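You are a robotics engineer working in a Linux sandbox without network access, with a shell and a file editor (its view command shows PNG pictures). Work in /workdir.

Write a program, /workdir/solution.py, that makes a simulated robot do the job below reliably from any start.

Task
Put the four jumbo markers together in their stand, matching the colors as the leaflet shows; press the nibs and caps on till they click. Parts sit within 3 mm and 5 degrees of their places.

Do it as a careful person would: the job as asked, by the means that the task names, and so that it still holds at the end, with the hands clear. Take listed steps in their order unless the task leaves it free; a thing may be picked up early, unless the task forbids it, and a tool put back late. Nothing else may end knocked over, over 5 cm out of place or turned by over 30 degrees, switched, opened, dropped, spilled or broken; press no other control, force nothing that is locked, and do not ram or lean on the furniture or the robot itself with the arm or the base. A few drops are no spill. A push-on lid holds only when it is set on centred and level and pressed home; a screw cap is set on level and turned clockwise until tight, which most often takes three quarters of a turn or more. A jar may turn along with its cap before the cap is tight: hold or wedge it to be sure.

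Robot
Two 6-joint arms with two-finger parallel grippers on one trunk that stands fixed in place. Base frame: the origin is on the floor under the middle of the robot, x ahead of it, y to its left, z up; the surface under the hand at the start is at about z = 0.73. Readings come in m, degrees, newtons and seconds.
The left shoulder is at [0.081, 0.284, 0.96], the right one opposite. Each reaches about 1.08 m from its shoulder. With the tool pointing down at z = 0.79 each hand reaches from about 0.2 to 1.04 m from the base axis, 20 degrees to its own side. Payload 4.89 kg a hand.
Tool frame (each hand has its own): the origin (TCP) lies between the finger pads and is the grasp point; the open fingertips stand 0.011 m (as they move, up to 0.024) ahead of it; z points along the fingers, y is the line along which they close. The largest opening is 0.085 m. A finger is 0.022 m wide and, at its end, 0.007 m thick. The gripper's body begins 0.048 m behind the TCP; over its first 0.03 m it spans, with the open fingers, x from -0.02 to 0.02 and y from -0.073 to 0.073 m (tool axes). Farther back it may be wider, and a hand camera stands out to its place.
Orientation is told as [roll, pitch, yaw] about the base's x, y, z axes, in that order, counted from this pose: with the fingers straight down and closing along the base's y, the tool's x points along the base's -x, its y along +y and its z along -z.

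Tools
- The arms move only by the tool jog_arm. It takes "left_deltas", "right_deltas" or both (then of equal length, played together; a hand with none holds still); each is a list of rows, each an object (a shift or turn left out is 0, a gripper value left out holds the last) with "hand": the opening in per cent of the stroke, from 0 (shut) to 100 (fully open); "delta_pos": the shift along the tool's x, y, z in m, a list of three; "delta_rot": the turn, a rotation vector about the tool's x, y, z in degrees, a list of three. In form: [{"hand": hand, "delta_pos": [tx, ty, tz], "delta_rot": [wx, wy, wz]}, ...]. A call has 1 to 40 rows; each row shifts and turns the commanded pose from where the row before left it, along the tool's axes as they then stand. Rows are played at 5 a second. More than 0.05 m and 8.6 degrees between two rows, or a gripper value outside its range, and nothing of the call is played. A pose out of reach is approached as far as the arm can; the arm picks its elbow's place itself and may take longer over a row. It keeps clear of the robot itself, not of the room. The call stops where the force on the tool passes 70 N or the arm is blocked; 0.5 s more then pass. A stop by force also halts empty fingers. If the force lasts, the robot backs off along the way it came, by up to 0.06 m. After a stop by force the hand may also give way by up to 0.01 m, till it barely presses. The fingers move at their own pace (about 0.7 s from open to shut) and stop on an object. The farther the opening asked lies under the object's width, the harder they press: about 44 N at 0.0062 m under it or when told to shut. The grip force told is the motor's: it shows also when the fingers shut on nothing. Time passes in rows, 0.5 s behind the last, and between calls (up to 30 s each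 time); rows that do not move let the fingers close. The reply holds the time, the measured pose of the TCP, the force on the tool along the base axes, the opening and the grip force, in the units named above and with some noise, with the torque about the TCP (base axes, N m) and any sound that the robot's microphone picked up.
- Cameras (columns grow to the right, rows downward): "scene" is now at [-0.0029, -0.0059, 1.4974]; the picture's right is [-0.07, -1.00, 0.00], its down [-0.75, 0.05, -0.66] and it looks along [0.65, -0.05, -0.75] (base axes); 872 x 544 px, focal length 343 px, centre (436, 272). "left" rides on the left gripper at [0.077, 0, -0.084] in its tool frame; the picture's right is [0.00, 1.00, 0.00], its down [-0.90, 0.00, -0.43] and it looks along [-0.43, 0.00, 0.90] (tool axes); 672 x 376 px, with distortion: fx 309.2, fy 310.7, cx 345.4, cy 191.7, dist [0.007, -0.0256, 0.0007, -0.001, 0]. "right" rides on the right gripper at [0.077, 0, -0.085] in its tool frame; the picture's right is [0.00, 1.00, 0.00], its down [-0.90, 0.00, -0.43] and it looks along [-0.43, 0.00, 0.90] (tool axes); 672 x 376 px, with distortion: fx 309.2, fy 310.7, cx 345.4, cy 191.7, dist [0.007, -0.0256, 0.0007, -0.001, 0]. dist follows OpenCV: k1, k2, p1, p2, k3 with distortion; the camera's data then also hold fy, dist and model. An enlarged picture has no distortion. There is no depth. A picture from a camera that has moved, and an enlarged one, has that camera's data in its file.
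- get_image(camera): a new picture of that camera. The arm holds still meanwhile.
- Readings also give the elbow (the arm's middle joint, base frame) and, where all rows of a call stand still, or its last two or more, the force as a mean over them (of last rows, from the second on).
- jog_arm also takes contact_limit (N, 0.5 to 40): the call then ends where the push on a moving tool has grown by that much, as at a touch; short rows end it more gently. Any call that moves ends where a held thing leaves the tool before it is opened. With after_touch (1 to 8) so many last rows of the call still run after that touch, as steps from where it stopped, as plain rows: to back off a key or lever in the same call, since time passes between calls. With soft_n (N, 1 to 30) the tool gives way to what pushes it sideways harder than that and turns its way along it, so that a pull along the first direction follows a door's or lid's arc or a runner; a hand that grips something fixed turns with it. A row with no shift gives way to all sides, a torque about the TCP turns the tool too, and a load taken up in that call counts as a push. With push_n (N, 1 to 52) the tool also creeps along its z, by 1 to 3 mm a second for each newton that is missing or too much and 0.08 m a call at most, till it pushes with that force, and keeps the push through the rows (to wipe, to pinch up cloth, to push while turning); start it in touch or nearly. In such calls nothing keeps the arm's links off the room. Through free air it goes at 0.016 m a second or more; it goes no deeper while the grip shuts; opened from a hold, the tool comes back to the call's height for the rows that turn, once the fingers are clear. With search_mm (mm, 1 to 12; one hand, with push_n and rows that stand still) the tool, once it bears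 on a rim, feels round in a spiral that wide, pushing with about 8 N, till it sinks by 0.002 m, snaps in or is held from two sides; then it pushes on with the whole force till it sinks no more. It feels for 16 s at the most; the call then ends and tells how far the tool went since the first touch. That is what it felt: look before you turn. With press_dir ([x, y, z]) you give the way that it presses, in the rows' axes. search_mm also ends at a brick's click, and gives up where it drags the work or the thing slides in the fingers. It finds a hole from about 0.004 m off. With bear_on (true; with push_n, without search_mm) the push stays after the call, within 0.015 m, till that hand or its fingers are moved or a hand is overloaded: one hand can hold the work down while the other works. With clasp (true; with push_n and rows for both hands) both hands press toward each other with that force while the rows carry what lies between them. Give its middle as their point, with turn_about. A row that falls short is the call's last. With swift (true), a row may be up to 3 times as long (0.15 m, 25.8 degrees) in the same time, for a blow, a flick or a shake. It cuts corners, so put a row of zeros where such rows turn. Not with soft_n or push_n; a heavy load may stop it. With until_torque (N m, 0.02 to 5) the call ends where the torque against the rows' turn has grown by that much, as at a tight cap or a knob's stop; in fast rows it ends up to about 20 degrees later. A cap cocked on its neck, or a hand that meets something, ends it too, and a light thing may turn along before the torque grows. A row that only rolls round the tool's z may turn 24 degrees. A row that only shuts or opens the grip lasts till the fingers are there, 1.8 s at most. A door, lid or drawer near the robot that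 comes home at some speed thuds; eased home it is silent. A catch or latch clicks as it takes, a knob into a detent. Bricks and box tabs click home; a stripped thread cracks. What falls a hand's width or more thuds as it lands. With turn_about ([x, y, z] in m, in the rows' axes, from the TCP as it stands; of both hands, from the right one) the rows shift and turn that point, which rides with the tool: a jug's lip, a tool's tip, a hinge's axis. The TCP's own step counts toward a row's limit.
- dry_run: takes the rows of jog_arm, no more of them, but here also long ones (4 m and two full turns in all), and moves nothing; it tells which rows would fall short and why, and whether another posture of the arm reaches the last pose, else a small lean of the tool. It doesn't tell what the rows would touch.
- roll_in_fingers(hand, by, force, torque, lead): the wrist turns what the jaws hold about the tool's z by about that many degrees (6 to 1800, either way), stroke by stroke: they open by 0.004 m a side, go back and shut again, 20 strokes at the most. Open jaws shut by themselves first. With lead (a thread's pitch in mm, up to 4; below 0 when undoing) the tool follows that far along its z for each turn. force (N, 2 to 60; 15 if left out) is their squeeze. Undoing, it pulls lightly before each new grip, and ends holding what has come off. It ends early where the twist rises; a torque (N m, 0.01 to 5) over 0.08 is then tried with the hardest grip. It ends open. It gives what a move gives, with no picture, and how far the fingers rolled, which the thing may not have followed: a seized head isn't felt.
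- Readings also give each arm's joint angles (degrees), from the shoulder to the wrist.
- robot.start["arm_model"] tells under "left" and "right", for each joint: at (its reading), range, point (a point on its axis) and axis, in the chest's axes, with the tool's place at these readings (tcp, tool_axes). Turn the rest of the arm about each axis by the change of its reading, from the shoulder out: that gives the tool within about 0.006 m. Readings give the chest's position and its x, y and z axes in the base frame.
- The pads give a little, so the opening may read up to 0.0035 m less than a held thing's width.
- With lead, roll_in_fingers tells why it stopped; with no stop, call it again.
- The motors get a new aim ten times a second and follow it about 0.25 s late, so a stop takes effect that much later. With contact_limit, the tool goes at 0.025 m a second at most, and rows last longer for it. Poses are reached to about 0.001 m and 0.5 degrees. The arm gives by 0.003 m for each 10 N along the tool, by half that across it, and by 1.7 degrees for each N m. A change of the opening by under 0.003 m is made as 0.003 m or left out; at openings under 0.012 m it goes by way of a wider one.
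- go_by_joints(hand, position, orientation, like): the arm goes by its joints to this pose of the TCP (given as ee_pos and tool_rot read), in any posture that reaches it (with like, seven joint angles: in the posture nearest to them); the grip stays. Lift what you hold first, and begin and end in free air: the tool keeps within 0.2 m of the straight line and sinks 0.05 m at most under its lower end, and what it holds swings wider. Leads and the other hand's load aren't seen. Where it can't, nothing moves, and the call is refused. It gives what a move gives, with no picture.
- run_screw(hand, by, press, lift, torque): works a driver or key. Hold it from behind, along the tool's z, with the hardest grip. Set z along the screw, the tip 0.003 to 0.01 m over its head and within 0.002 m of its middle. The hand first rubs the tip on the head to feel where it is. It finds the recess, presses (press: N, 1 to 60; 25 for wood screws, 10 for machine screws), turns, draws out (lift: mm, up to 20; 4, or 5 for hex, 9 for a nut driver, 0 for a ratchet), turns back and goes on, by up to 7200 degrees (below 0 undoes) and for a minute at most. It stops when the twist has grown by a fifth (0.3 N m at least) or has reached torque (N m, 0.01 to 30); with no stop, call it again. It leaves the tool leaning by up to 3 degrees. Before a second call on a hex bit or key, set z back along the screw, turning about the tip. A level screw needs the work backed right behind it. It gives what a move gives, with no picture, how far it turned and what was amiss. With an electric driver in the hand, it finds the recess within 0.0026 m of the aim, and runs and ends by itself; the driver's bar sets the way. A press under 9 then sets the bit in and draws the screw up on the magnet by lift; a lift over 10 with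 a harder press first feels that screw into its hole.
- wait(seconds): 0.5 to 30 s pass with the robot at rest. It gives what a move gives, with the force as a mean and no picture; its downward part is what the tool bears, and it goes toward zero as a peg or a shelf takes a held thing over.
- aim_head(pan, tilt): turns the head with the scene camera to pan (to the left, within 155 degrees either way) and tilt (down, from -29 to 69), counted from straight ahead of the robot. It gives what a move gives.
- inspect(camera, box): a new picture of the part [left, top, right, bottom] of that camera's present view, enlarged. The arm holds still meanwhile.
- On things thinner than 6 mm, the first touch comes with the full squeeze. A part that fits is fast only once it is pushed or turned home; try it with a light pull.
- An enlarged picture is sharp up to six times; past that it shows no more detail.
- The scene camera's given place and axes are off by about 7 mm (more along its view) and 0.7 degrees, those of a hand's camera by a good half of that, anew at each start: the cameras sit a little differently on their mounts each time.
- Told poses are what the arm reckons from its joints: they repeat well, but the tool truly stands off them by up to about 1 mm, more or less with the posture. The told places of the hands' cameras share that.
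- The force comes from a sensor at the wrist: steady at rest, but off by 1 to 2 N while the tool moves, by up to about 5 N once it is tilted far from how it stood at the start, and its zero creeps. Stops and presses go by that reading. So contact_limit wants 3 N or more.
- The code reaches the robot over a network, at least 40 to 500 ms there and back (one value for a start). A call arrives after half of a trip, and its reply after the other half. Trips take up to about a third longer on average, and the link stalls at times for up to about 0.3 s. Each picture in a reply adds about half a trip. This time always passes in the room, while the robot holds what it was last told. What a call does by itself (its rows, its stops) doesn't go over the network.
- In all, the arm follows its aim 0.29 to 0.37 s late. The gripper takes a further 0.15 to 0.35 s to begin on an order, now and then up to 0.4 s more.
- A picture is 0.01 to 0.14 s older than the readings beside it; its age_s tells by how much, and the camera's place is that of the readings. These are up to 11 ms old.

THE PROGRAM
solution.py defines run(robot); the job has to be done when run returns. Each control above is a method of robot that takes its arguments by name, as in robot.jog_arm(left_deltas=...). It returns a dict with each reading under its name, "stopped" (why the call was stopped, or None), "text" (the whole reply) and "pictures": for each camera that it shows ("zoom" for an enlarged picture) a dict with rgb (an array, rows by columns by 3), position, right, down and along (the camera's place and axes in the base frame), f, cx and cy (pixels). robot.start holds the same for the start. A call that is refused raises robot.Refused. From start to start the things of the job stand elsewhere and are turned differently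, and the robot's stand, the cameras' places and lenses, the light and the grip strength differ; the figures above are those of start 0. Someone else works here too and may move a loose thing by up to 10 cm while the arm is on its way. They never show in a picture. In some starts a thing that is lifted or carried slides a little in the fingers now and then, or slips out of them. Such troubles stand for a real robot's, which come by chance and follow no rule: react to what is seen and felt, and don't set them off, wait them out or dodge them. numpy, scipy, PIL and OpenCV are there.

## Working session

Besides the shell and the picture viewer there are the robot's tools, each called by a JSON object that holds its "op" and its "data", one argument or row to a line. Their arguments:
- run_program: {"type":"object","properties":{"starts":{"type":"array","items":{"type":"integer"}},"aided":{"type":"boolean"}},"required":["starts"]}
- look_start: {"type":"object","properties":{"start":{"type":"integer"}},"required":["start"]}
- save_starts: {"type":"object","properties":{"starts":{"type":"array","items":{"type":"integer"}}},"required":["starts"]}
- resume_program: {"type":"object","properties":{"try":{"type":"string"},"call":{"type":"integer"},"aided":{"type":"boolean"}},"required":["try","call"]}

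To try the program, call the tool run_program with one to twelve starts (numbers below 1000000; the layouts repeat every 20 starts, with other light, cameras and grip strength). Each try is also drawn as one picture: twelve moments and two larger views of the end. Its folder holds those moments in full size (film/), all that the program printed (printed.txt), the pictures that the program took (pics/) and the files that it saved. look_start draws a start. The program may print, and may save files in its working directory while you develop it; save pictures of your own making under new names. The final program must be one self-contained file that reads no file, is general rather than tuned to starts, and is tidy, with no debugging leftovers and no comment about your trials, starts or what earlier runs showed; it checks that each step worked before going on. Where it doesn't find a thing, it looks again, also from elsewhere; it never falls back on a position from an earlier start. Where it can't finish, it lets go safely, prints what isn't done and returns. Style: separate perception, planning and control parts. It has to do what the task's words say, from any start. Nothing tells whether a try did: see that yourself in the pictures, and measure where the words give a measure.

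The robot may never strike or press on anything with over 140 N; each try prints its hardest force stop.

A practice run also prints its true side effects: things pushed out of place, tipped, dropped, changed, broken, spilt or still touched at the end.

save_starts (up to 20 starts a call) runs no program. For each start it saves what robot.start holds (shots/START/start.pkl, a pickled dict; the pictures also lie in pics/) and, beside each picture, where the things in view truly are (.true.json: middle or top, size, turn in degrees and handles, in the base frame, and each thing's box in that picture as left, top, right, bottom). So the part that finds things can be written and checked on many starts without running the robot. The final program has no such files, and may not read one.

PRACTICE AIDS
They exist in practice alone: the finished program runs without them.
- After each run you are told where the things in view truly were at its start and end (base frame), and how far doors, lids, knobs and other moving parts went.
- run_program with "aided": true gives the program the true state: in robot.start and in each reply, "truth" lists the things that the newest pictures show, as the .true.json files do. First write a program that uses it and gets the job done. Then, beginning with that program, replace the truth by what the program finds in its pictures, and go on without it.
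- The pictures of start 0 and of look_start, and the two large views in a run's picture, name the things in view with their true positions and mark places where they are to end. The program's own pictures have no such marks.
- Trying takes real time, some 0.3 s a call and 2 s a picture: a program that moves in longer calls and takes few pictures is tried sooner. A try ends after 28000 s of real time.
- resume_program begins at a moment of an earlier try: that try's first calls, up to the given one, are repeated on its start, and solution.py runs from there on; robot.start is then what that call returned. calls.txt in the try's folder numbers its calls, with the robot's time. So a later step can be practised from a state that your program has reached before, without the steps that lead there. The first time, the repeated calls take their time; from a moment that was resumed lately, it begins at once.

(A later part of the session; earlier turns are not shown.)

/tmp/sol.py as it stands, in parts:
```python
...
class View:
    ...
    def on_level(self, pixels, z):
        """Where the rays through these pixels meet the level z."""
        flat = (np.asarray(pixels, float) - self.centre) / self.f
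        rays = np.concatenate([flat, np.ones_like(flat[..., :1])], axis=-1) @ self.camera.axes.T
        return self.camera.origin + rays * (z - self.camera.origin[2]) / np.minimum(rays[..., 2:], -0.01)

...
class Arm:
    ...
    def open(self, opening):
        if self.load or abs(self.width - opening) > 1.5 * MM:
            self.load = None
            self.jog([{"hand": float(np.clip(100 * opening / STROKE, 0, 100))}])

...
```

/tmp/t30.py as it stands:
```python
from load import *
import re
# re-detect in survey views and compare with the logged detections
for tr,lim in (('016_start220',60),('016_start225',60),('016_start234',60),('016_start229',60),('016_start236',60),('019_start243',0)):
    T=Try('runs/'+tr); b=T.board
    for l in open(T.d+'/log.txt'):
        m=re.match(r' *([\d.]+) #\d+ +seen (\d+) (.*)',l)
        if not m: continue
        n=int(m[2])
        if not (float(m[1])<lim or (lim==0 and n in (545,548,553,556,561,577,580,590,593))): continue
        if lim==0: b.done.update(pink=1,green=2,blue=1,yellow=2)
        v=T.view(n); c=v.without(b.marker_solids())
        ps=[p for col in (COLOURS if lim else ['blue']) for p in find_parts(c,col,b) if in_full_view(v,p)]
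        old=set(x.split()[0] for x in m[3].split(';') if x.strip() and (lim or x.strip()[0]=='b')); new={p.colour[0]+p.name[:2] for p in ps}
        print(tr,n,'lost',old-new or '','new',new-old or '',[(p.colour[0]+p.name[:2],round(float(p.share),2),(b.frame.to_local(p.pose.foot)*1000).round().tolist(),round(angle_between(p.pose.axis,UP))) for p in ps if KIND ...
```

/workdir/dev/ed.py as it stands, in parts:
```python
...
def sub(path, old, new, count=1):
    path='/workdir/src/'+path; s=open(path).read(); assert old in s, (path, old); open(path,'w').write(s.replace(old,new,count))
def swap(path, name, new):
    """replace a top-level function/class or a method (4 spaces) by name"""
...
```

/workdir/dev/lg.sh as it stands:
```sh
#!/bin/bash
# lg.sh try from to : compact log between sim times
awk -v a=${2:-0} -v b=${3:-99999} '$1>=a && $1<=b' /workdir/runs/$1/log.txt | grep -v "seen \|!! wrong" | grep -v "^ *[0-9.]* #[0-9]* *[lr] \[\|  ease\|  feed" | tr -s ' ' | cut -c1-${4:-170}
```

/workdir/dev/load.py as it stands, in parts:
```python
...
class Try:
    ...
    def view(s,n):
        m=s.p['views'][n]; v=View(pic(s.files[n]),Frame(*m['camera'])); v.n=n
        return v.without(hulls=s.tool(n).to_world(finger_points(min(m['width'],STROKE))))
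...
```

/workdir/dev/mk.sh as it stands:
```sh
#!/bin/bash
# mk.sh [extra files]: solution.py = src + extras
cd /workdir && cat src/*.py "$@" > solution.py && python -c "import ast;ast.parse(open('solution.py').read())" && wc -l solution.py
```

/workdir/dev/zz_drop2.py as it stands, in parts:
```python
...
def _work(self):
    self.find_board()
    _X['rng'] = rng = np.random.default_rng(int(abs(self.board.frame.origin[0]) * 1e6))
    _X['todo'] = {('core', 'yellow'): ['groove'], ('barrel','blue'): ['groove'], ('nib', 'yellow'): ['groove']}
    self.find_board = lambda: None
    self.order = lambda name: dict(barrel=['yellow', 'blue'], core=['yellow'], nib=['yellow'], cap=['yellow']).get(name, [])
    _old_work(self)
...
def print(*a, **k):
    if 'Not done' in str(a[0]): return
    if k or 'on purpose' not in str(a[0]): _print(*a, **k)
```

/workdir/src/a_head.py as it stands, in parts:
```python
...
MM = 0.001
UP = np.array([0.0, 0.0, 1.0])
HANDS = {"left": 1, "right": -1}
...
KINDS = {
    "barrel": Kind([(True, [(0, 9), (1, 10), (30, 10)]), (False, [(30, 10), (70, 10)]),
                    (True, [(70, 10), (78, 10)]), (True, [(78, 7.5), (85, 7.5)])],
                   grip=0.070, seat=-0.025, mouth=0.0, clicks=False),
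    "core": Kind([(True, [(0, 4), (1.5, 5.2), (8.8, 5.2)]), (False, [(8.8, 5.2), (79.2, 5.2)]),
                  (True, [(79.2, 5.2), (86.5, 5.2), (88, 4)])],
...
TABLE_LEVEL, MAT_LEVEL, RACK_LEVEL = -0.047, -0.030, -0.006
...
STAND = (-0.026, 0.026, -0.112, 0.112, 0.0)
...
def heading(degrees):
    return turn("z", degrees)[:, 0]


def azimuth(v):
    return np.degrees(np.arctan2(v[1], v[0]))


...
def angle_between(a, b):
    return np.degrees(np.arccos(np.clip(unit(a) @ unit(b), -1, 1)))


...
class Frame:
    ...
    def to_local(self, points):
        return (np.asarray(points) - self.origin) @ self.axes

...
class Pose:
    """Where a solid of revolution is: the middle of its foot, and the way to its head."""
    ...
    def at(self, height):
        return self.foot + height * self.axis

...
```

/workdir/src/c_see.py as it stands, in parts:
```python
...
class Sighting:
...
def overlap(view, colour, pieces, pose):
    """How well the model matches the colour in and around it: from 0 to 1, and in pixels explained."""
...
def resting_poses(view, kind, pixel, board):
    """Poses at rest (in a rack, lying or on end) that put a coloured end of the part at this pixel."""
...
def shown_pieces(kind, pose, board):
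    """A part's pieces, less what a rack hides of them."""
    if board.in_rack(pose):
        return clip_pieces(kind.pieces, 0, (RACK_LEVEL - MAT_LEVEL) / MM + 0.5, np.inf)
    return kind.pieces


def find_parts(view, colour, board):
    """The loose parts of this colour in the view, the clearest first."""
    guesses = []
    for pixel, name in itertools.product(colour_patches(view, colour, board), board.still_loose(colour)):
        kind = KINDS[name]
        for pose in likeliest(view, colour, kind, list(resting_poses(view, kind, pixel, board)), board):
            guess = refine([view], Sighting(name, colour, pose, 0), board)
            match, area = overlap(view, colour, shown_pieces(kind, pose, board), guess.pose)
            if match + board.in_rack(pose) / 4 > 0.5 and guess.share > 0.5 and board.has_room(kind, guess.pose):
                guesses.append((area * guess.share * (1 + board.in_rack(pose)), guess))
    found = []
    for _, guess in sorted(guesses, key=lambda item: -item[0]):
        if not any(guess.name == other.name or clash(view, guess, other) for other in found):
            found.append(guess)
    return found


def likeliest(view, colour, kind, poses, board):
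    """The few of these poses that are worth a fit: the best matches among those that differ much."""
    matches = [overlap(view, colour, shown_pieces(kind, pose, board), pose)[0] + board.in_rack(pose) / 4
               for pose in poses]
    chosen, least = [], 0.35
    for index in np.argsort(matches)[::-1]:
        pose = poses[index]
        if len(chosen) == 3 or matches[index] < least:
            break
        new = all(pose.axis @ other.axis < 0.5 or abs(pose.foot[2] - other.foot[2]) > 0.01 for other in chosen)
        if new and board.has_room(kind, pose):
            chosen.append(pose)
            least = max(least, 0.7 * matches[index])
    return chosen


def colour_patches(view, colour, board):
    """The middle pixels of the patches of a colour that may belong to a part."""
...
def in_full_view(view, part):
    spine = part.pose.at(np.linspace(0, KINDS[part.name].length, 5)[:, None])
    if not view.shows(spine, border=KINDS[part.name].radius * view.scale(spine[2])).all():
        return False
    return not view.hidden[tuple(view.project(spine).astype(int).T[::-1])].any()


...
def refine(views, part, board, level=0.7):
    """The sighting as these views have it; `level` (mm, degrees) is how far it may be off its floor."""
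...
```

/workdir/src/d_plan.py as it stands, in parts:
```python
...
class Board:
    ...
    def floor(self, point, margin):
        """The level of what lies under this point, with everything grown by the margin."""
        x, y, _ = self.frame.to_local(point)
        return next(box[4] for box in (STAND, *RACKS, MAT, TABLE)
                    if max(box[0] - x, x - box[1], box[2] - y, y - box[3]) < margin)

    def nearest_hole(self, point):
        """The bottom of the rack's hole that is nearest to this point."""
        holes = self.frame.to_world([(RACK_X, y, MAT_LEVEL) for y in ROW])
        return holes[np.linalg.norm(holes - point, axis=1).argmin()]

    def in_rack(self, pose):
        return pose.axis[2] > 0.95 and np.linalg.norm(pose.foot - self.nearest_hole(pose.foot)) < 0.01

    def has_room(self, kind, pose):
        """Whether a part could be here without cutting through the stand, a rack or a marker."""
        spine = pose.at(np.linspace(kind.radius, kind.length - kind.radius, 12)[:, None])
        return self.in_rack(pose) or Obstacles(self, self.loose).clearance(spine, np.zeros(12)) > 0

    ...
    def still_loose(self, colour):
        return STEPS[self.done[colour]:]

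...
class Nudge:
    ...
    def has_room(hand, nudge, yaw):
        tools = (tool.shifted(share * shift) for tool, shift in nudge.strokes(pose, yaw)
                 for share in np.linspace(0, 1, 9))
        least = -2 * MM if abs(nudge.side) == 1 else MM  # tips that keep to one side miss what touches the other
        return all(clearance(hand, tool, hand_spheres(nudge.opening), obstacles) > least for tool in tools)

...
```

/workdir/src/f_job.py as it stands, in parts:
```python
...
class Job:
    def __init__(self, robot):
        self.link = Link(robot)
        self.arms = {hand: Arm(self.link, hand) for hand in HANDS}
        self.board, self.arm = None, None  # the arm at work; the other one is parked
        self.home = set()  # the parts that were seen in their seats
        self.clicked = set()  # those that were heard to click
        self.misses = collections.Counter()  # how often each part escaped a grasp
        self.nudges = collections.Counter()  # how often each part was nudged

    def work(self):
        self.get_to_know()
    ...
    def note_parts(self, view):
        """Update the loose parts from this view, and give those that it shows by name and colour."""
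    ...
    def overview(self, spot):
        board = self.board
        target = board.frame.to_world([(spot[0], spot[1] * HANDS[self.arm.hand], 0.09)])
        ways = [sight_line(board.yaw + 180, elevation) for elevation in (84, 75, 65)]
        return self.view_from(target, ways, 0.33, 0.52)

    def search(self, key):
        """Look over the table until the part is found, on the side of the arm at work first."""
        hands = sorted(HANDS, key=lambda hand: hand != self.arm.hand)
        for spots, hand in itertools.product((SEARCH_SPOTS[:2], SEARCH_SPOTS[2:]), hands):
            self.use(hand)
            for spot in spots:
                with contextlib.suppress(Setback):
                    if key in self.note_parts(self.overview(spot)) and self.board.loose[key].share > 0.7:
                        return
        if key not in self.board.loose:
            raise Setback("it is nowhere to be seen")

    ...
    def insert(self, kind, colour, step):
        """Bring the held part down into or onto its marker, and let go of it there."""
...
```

```bash
cd /workdir; cat > dev/t31.py <<'E'
from load import *
T=Try('/workdir/runs/042_start412'); b=T.board; b.done['yellow']=1; b.done['blue']=1
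for n in (418,421,424):
  v=T.view(n); colour='yellow'; print('view',n)
  for pixel,name in itertools.product(colour_patches(v,colour,b),['core']):
    kind=KINDS[name]
    poses=list(resting_poses(v,kind,pixel,b))
    ms=np.array([overlap(v,colour,shown_pieces(kind,p,b),p)[0] for p in poses])
    print(pixel.round(), 'best', np.sort(ms)[::-1][:5].round(2).tolist())
    for pose in likeliest(v,colour,kind,poses,b):
        g=refine([v],Sighting(name,colour,pose,0),b)
        m,a=overlap(v,colour,shown_pieces(kind,pose,b),g.pose)
        print('   ',b.frame.to_local(g.pose.foot)*1000,round(azimuth(g.pose.axis)),round(angle_between(g.pose.axis,UP)),'share %.2f match %.2f area %.0f'%(g.share,m,a),b.has_room(kind,g.pose),in_full_view(v,g))
E
python dev/t31.py
```

```text
view 418
[340.  14.] best [0.68, 0.68, 0.67, 0.67, 0.67]
    [-170.7 -248.5  -25. ] 110 90 share 0.67 match 0.62 area 73 True False
    [-209.1 -169.2  -24.4] -64 90 share 0.79 match 0.62 area 73 True False
    [-148.6 -247.6  -30. ] 64 0 share 0.41 match 0.52 area 70 True True
[284.  73.] best [0.68, 0.67, 0.66, 0.65, 0.65]
    [-111.4 -300.7  -24.9] 179 90 share 0.67 match 0.66 area 76 True False
    [-178.8 -245.9  -24.6] -41 90 share 0.68 match 0.43 area 50 True True
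    [-104.2 -293.1  -30.1] 54 0 share 0.85 match 0.57 area 73 True True
[433.  92.] best [0.38, 0.35, 0.31, 0.31, 0.3]
    [ -93.9 -167.7  -30. ] -163 0 share 0.40 match 0.42 area 53 True True
[286. 170.] best [0.34, 0.3, 0.27, 0.27, 0.26]
[604. 189.] best [0.27, 0.27, 0.24, 0.23, 0.22]
[649. 196.] best [0.36, 0.36, 0.36, 0.35, 0.35]
    [-5.3 -0.7 -0. ] 107 0 share 0.20 match 0.40 area 56 True True
    [  4.8 142.    5.1] -93 90 share 0.52 match 0.39 area 31 True False
view 421
[354. 121.] best [0.79, 0.79, 0.73, 0.73, 0.58]
    [-175.4 -243.6  -24.9] -44 90 share 0.92 match 0.92 area 798 True False
    [-112.3 -304.9  -24.8] 136 90 share 0.94 match 0.90 area 794 True False
    [-117.6 -305.   -24.7] 54 90 share 0.42 match 0.61 area 358 True False
[626. 184.] best [0.56, 0.49, 0.37, 0.37, 0.36]
    [ -33.6 -239.4  -30.1] 23 0 share 0.28 match 0.57 area 1504 True False
    [ -32.4 -238.9   57.8] -161 180 share 0.27 match 0.51 area 1267 True False
view 424
[327.  56.] best [0.68, 0.68, 0.66, 0.65, 0.65]
    [-118.6 -297.5  -24.9] -52 90 share 0.32 match 0.37 area 135 True True
    [ -56.3 -359.4  -24.9] 136 90 share 0.31 match 0.41 area 296 True True
    [ -66.9 -233.6  -24.7] -126 90 share 0.44 match 0.66 area 990 True True
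[592.  58.] best [0.65, 0.65, 0.64, 0.64, 0.63]
    [-227.1 -183.4  -25. ] -47 90 share 0.72 match 0.64 area 868 True False
    [-170.  -249.7  -24.7] 106 90 share 0.53 match 0.63 area 859 True False
    [-172.2 -241.9  -29.9] 19 0 share 0.29 match 0.51 area 297 True False
[107. 218.] best [0.54, 0.52, 0.34, 0.34, 0.33]
    [ -82.6 -358.4  -29.7] -49 0 share 0.57 match 0.64 area 1710 True False
    [ -82.4 -358.7   58.3] 85 180 share 0.52 match 0.60 area 1561 True False
[508. 256.] best [0.42, 0.42, 0.42, 0.42, 0.41]
    [-203.6 -153.5  -25.2] -7 90 share 0.25 match 0.39 area 57 True False
    [-116.3 -163.9  -25.4] 173 90 share 0.25 match 0.40 area 65 True False
    [-120.4 -154.3  -30. ] -100 0 share 0.51 match 0.53 area 142 True False
[460. 306.] best [0.56, 0.55, 0.43, 0.43, 0.42]
    [-118.1 -265.7  -30. ] -156 0 share 0.37 match 0.59 area 1053 True True
    [-118.4 -266.    58.1] 47 180 share 0.37 match 0.59 area 1050 True True
    [-93.2 -65.6 -25.2] -91 90 share 0.24 match 0.37 area 78 True True
```

```bash
cd /workdir; for d in runs/*; do [ -f $d/dbg.pkl ] && echo -n "$(basename $d):$(grep -c ' seen ' $d/log.txt) "; done; echo; df -h /workdir | tail -1; head -c 600 dev/t30.py
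```

```text
012_start201:89 013_start201:112 013_start202:0 013_start203:125 013_start207:25 013_start212:47 013_start214:0 015_start202:4 015_start204:4 015_start210:4 015_start214:4 016_start220:25 016_start222:30 016_start225:23 016_start226:24 016_start228:24 016_start229:22 016_start233:38 016_start234:21 016_start235:22 016_start236:22 016_start237:78 016_start238:31 018_start241:185 018_start247:125 019_start243:66 019_start247:47 020_start241:6 020_start243:6 021_start241:29 021_start243:30 022_start243:9 023_start321:27 023_start323:26 023_start324:20 023_start327:35 023_start330:20 023_start331:34 023_start332:46 023_start333:30 023_start337:35 023_start339:25 024_start327:20 024_start332:31 040_start413:12 042_start401:44 042_start404:29 042_start407:41 042_start412:33 042_start413:50 042_start416:51 
/dev/vda        252G  5.5G   76G   7% /
from load import *
ims=[]
for d in sorted(glob.glob('runs/042*'))+sorted(glob.glob('runs/023*'))+sorted(glob.glob('runs/01[56]*')):
    try: t=Try(d)
    except Exception as e: print(d,'skip'); continue
    ns=[n for n in sorted(t.p['views']) if t.board.frame.to_local(t.p['views'][n]['camera'][0])[2]>0.38][:2]
    t0=time.time(); e=leaflet_foot([t.view(n) for n in ns],t.board.frame)
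    if e is None: print(d,ns,None); continue
    l=t.board.frame.to_local(e)[:,:2]*1000
    print(d[-3:],ns,l.ravel().round().astype(int),'len %.0f yaw %.1f'%(np.linalg.norm(l[1]-l[0]),azimuth(e[1]-e[0])-90),'%.1fs
```

{"op": "run_program", "data": {
  "starts": [416,401,407],
  "aided": true
}}

```text
start 416: the program ran to its end; ended at 874 s after 533 calls; force stops 0; side effects: none; picture: runs/043_start416/film.png
truly, at the start (base frame, m): pink jumbo barrel middle [0.635, 0.228, 0.789], turned -90.0 degrees; pink ink core middle [0.635, -0.374, 0.791], turned -90.0 degrees; yellow jumbo barrel middle [0.635, 0.116, 0.789], turned -90.0 degrees; yellow ink core middle [0.635, -0.206, 0.791], turned -90.0 degrees; green jumbo barrel middle [0.635, 0.284, 0.789], turned -90.0 degrees; green ink core middle [0.635, -0.318, 0.791], turned -90.0 degrees; blue jumbo barrel middle [0.635, 0.172, 0.789], turned -90.0 degrees; blue ink core middle [0.635, -0.262, 0.791], turned -90.0 degrees; pink jumbo nib middle [0.685, 0.302, 0.757], turned 74.0 degrees; pink jumbo cap middle [0.433, -0.183, 0.757], turned -118.0 degrees; yellow jumbo nib middle [0.423, 0.279, 0.757], turned 68.0 degrees; yellow jumbo cap middle [0.439, -0.323, 0.757], turned 45.0 degrees; green jumbo nib middle [0.534, 0.352, 0.74], turned 158.0 degrees; green jumbo cap middle [0.426, -0.365, 0.757], turned -117.0 degrees; blue jumbo nib middle [0.667, 0.21, 0.757], turned 123.0 degrees; blue jumbo cap middle [0.554, -0.279, 0.757], turned -46.0 degrees
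truly, at the end (base frame, m): pink jumbo barrel middle [0.635, 0.228, 0.789], turned -90.0 degrees; pink ink core middle [0.635, -0.374, 0.791], turned -90.0 degrees; yellow jumbo barrel middle [0.564, -0.018, 0.794], turned -90.0 degrees; yellow ink core middle [0.564, -0.018, 0.804], turned 101.0 degrees; green jumbo barrel middle [0.635, 0.284, 0.789], turned -90.0 degrees; green ink core middle [0.635, -0.318, 0.791], turned -90.0 degrees; blue jumbo barrel middle [0.565, -0.129, 0.794], turned -170.0 degrees; blue ink core middle [0.635, -0.262, 0.791], turned -90.0 degrees; pink jumbo nib middle [0.687, 0.302, 0.757], turned -16.0 degrees; pink jumbo cap middle [0.435, -0.185, 0.757], turned -27.0 degrees; yellow jumbo nib middle [0.564, -0.018, 0.854], turned -178.0 degrees; yellow jumbo cap middle [0.564, -0.018, 0.871], turned -167.0 degrees; green jumbo nib middle [0.534, 0.352, 0.74], turned 158.0 degrees; green jumbo cap middle [0.427, -0.366, 0.757], turned -29.0 degrees; blue jumbo nib middle [0.669, 0.211, 0.757], turned 33.0 degrees; blue jumbo cap middle [0.555, -0.277, 0.757], turned 42.0 degrees
yellow nib: the arm has no free way there

start 401: the program ran to its end; ended at 933 s after 558 calls; force stops 0; side effects: none; picture: runs/043_start401/film.png
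truly, at the start (base frame, m): pink jumbo barrel middle [0.585, 0.128, 0.789], turned -90.0 degrees; pink ink core middle [0.585, -0.474, 0.791], turned -90.0 degrees; yellow jumbo barrel middle [0.585, 0.016, 0.789], turned -90.0 degrees; yellow ink core middle [0.585, -0.306, 0.791], turned -90.0 degrees; green jumbo barrel middle [0.585, 0.184, 0.789], turned -90.0 degrees; green ink core middle [0.585, -0.418, 0.791], turned -90.0 degrees; blue jumbo barrel middle [0.585, 0.072, 0.789], turned -90.0 degrees; blue ink core middle [0.585, -0.362, 0.791], turned -90.0 degrees; pink jumbo nib middle [0.494, 0.12, 0.757], turned -29.0 degrees; pink jumbo cap middle [0.385, -0.187, 0.757], turned -83.0 degrees; yellow jumbo nib middle [0.377, -0.022, 0.757], turned -77.0 degrees; yellow jumbo cap middle [0.549, -0.564, 0.74], turned 138.0 degrees; green jumbo nib middle [0.539, 0.223, 0.757], turned 123.0 degrees; green jumbo cap middle [0.619, -0.55, 0.74], turned 145.0 degrees; blue jumbo nib middle [0.628, 0.207, 0.757], turned 109.0 degrees; blue jumbo cap middle [0.457, -0.556, 0.74], turned 118.0 degrees
truly, at the end (base frame, m): pink jumbo barrel middle [0.585, 0.128, 0.789], turned -90.0 degrees; pink ink core middle [0.585, -0.474, 0.791], turned -90.0 degrees; yellow jumbo barrel middle [0.514, -0.116, 0.794], turned -90.0 degrees; yellow ink core middle [0.514, -0.116, 0.804], turned 96.0 degrees; green jumbo barrel middle [0.585, 0.184, 0.789], turned -90.0 degrees; green ink core middle [0.585, -0.418, 0.791], turned -90.0 degrees; blue jumbo barrel middle [0.514, -0.229, 0.794], turned 56.0 degrees; blue ink core middle [0.585, -0.362, 0.791], turned -90.0 degrees; pink jumbo nib middle [0.495, 0.121, 0.757], turned 61.0 degrees; pink jumbo cap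 middle [0.388, -0.187, 0.757], turned 8.0 degrees; yellow jumbo nib middle [0.514, -0.116, 0.854], turned 172.0 degrees; yellow jumbo cap middle [0.514, -0.116, 0.871], turned 180.0 degrees; green jumbo nib middle [0.541, 0.225, 0.757], turned 34.0 degrees; green jumbo cap middle [0.619, -0.55, 0.74], turned 145.0 degrees; blue jumbo nib middle [0.63, 0.207, 0.757], turned 20.0 degrees; blue jumbo cap middle [0.457, -0.556, 0.74], turned 118.0 degrees
yellow nib: the arm has no free way there

start 407: the program ran to its end; ended at 897 s after 527 calls; force stops 0; side effects: none; picture: runs/043_start407/film.png
truly, at the start (base frame, m): pink jumbo barrel middle [0.685, 0.328, 0.789], turned -90.0 degrees; pink ink core middle [0.685, -0.274, 0.791], turned -90.0 degrees; yellow jumbo barrel middle [0.685, 0.216, 0.789], turned -90.0 degrees; yellow ink core middle [0.685, -0.106, 0.791], turned -90.0 degrees; green jumbo barrel middle [0.685, 0.384, 0.789], turned -90.0 degrees; green ink core middle [0.685, -0.218, 0.791], turned -90.0 degrees; blue jumbo barrel middle [0.685, 0.272, 0.789], turned -90.0 degrees; blue ink core middle [0.685, -0.162, 0.791], turned -90.0 degrees; pink jumbo nib middle [0.644, 0.377, 0.757], turned 88.0 degrees; pink jumbo cap middle [0.514, 0.179, 0.757], turned 159.0 degrees; yellow jumbo nib middle [0.469, 0.352, 0.757], turned 7.0 degrees; yellow jumbo cap middle [0.494, -0.269, 0.757], turned -56.0 degrees; green jumbo nib middle [0.538, 0.463, 0.74], turned 119.0 degrees; green jumbo cap middle [0.622, -0.235, 0.757], turned 72.0 degrees; blue jumbo nib middle [0.533, 0.286, 0.757], turned 40.0 degrees; blue jumbo cap middle [0.701, -0.371, 0.74], turned 113.0 degrees
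truly, at the end (base frame, m): pink jumbo barrel middle [0.685, 0.328, 0.789], turned -90.0 degrees; pink ink core middle [0.685, -0.274, 0.791], turned -90.0 degrees; yellow jumbo barrel middle [0.615, 0.082, 0.794], turned -90.0 degrees; yellow ink core middle [0.616, 0.083, 0.804], turned -172.0 degrees; green jumbo barrel middle [0.685, 0.384, 0.789], turned -90.0 degrees; green ink core middle [0.685, -0.218, 0.791], turned -90.0 degrees; blue jumbo barrel middle [0.615, -0.029, 0.794], turned 15.0 degrees; blue ink core middle [0.685, -0.162, 0.791], turned -90.0 degrees; pink jumbo nib middle [0.646, 0.377, 0.757], turned -2.0 degrees; pink jumbo cap middle [0.514, 0.181, 0.757], turned 70.0 degrees; yellow jumbo nib middle [0.615, 0.082, 0.854], turned 151.0 degrees; yellow jumbo cap middle [0.615, 0.082, 0.871], turned 167.0 degrees; green jumbo nib middle [0.538, 0.463, 0.74], turned 119.0 degrees; green jumbo cap middle [0.624, -0.235, 0.757], turned -16.0 degrees; blue jumbo nib middle [0.534, 0.285, 0.757], turned -49.0 degrees; blue jumbo cap middle [0.701, -0.371, 0.74], turned 113.0 degrees
yellow nib: the arm has no free way there
```

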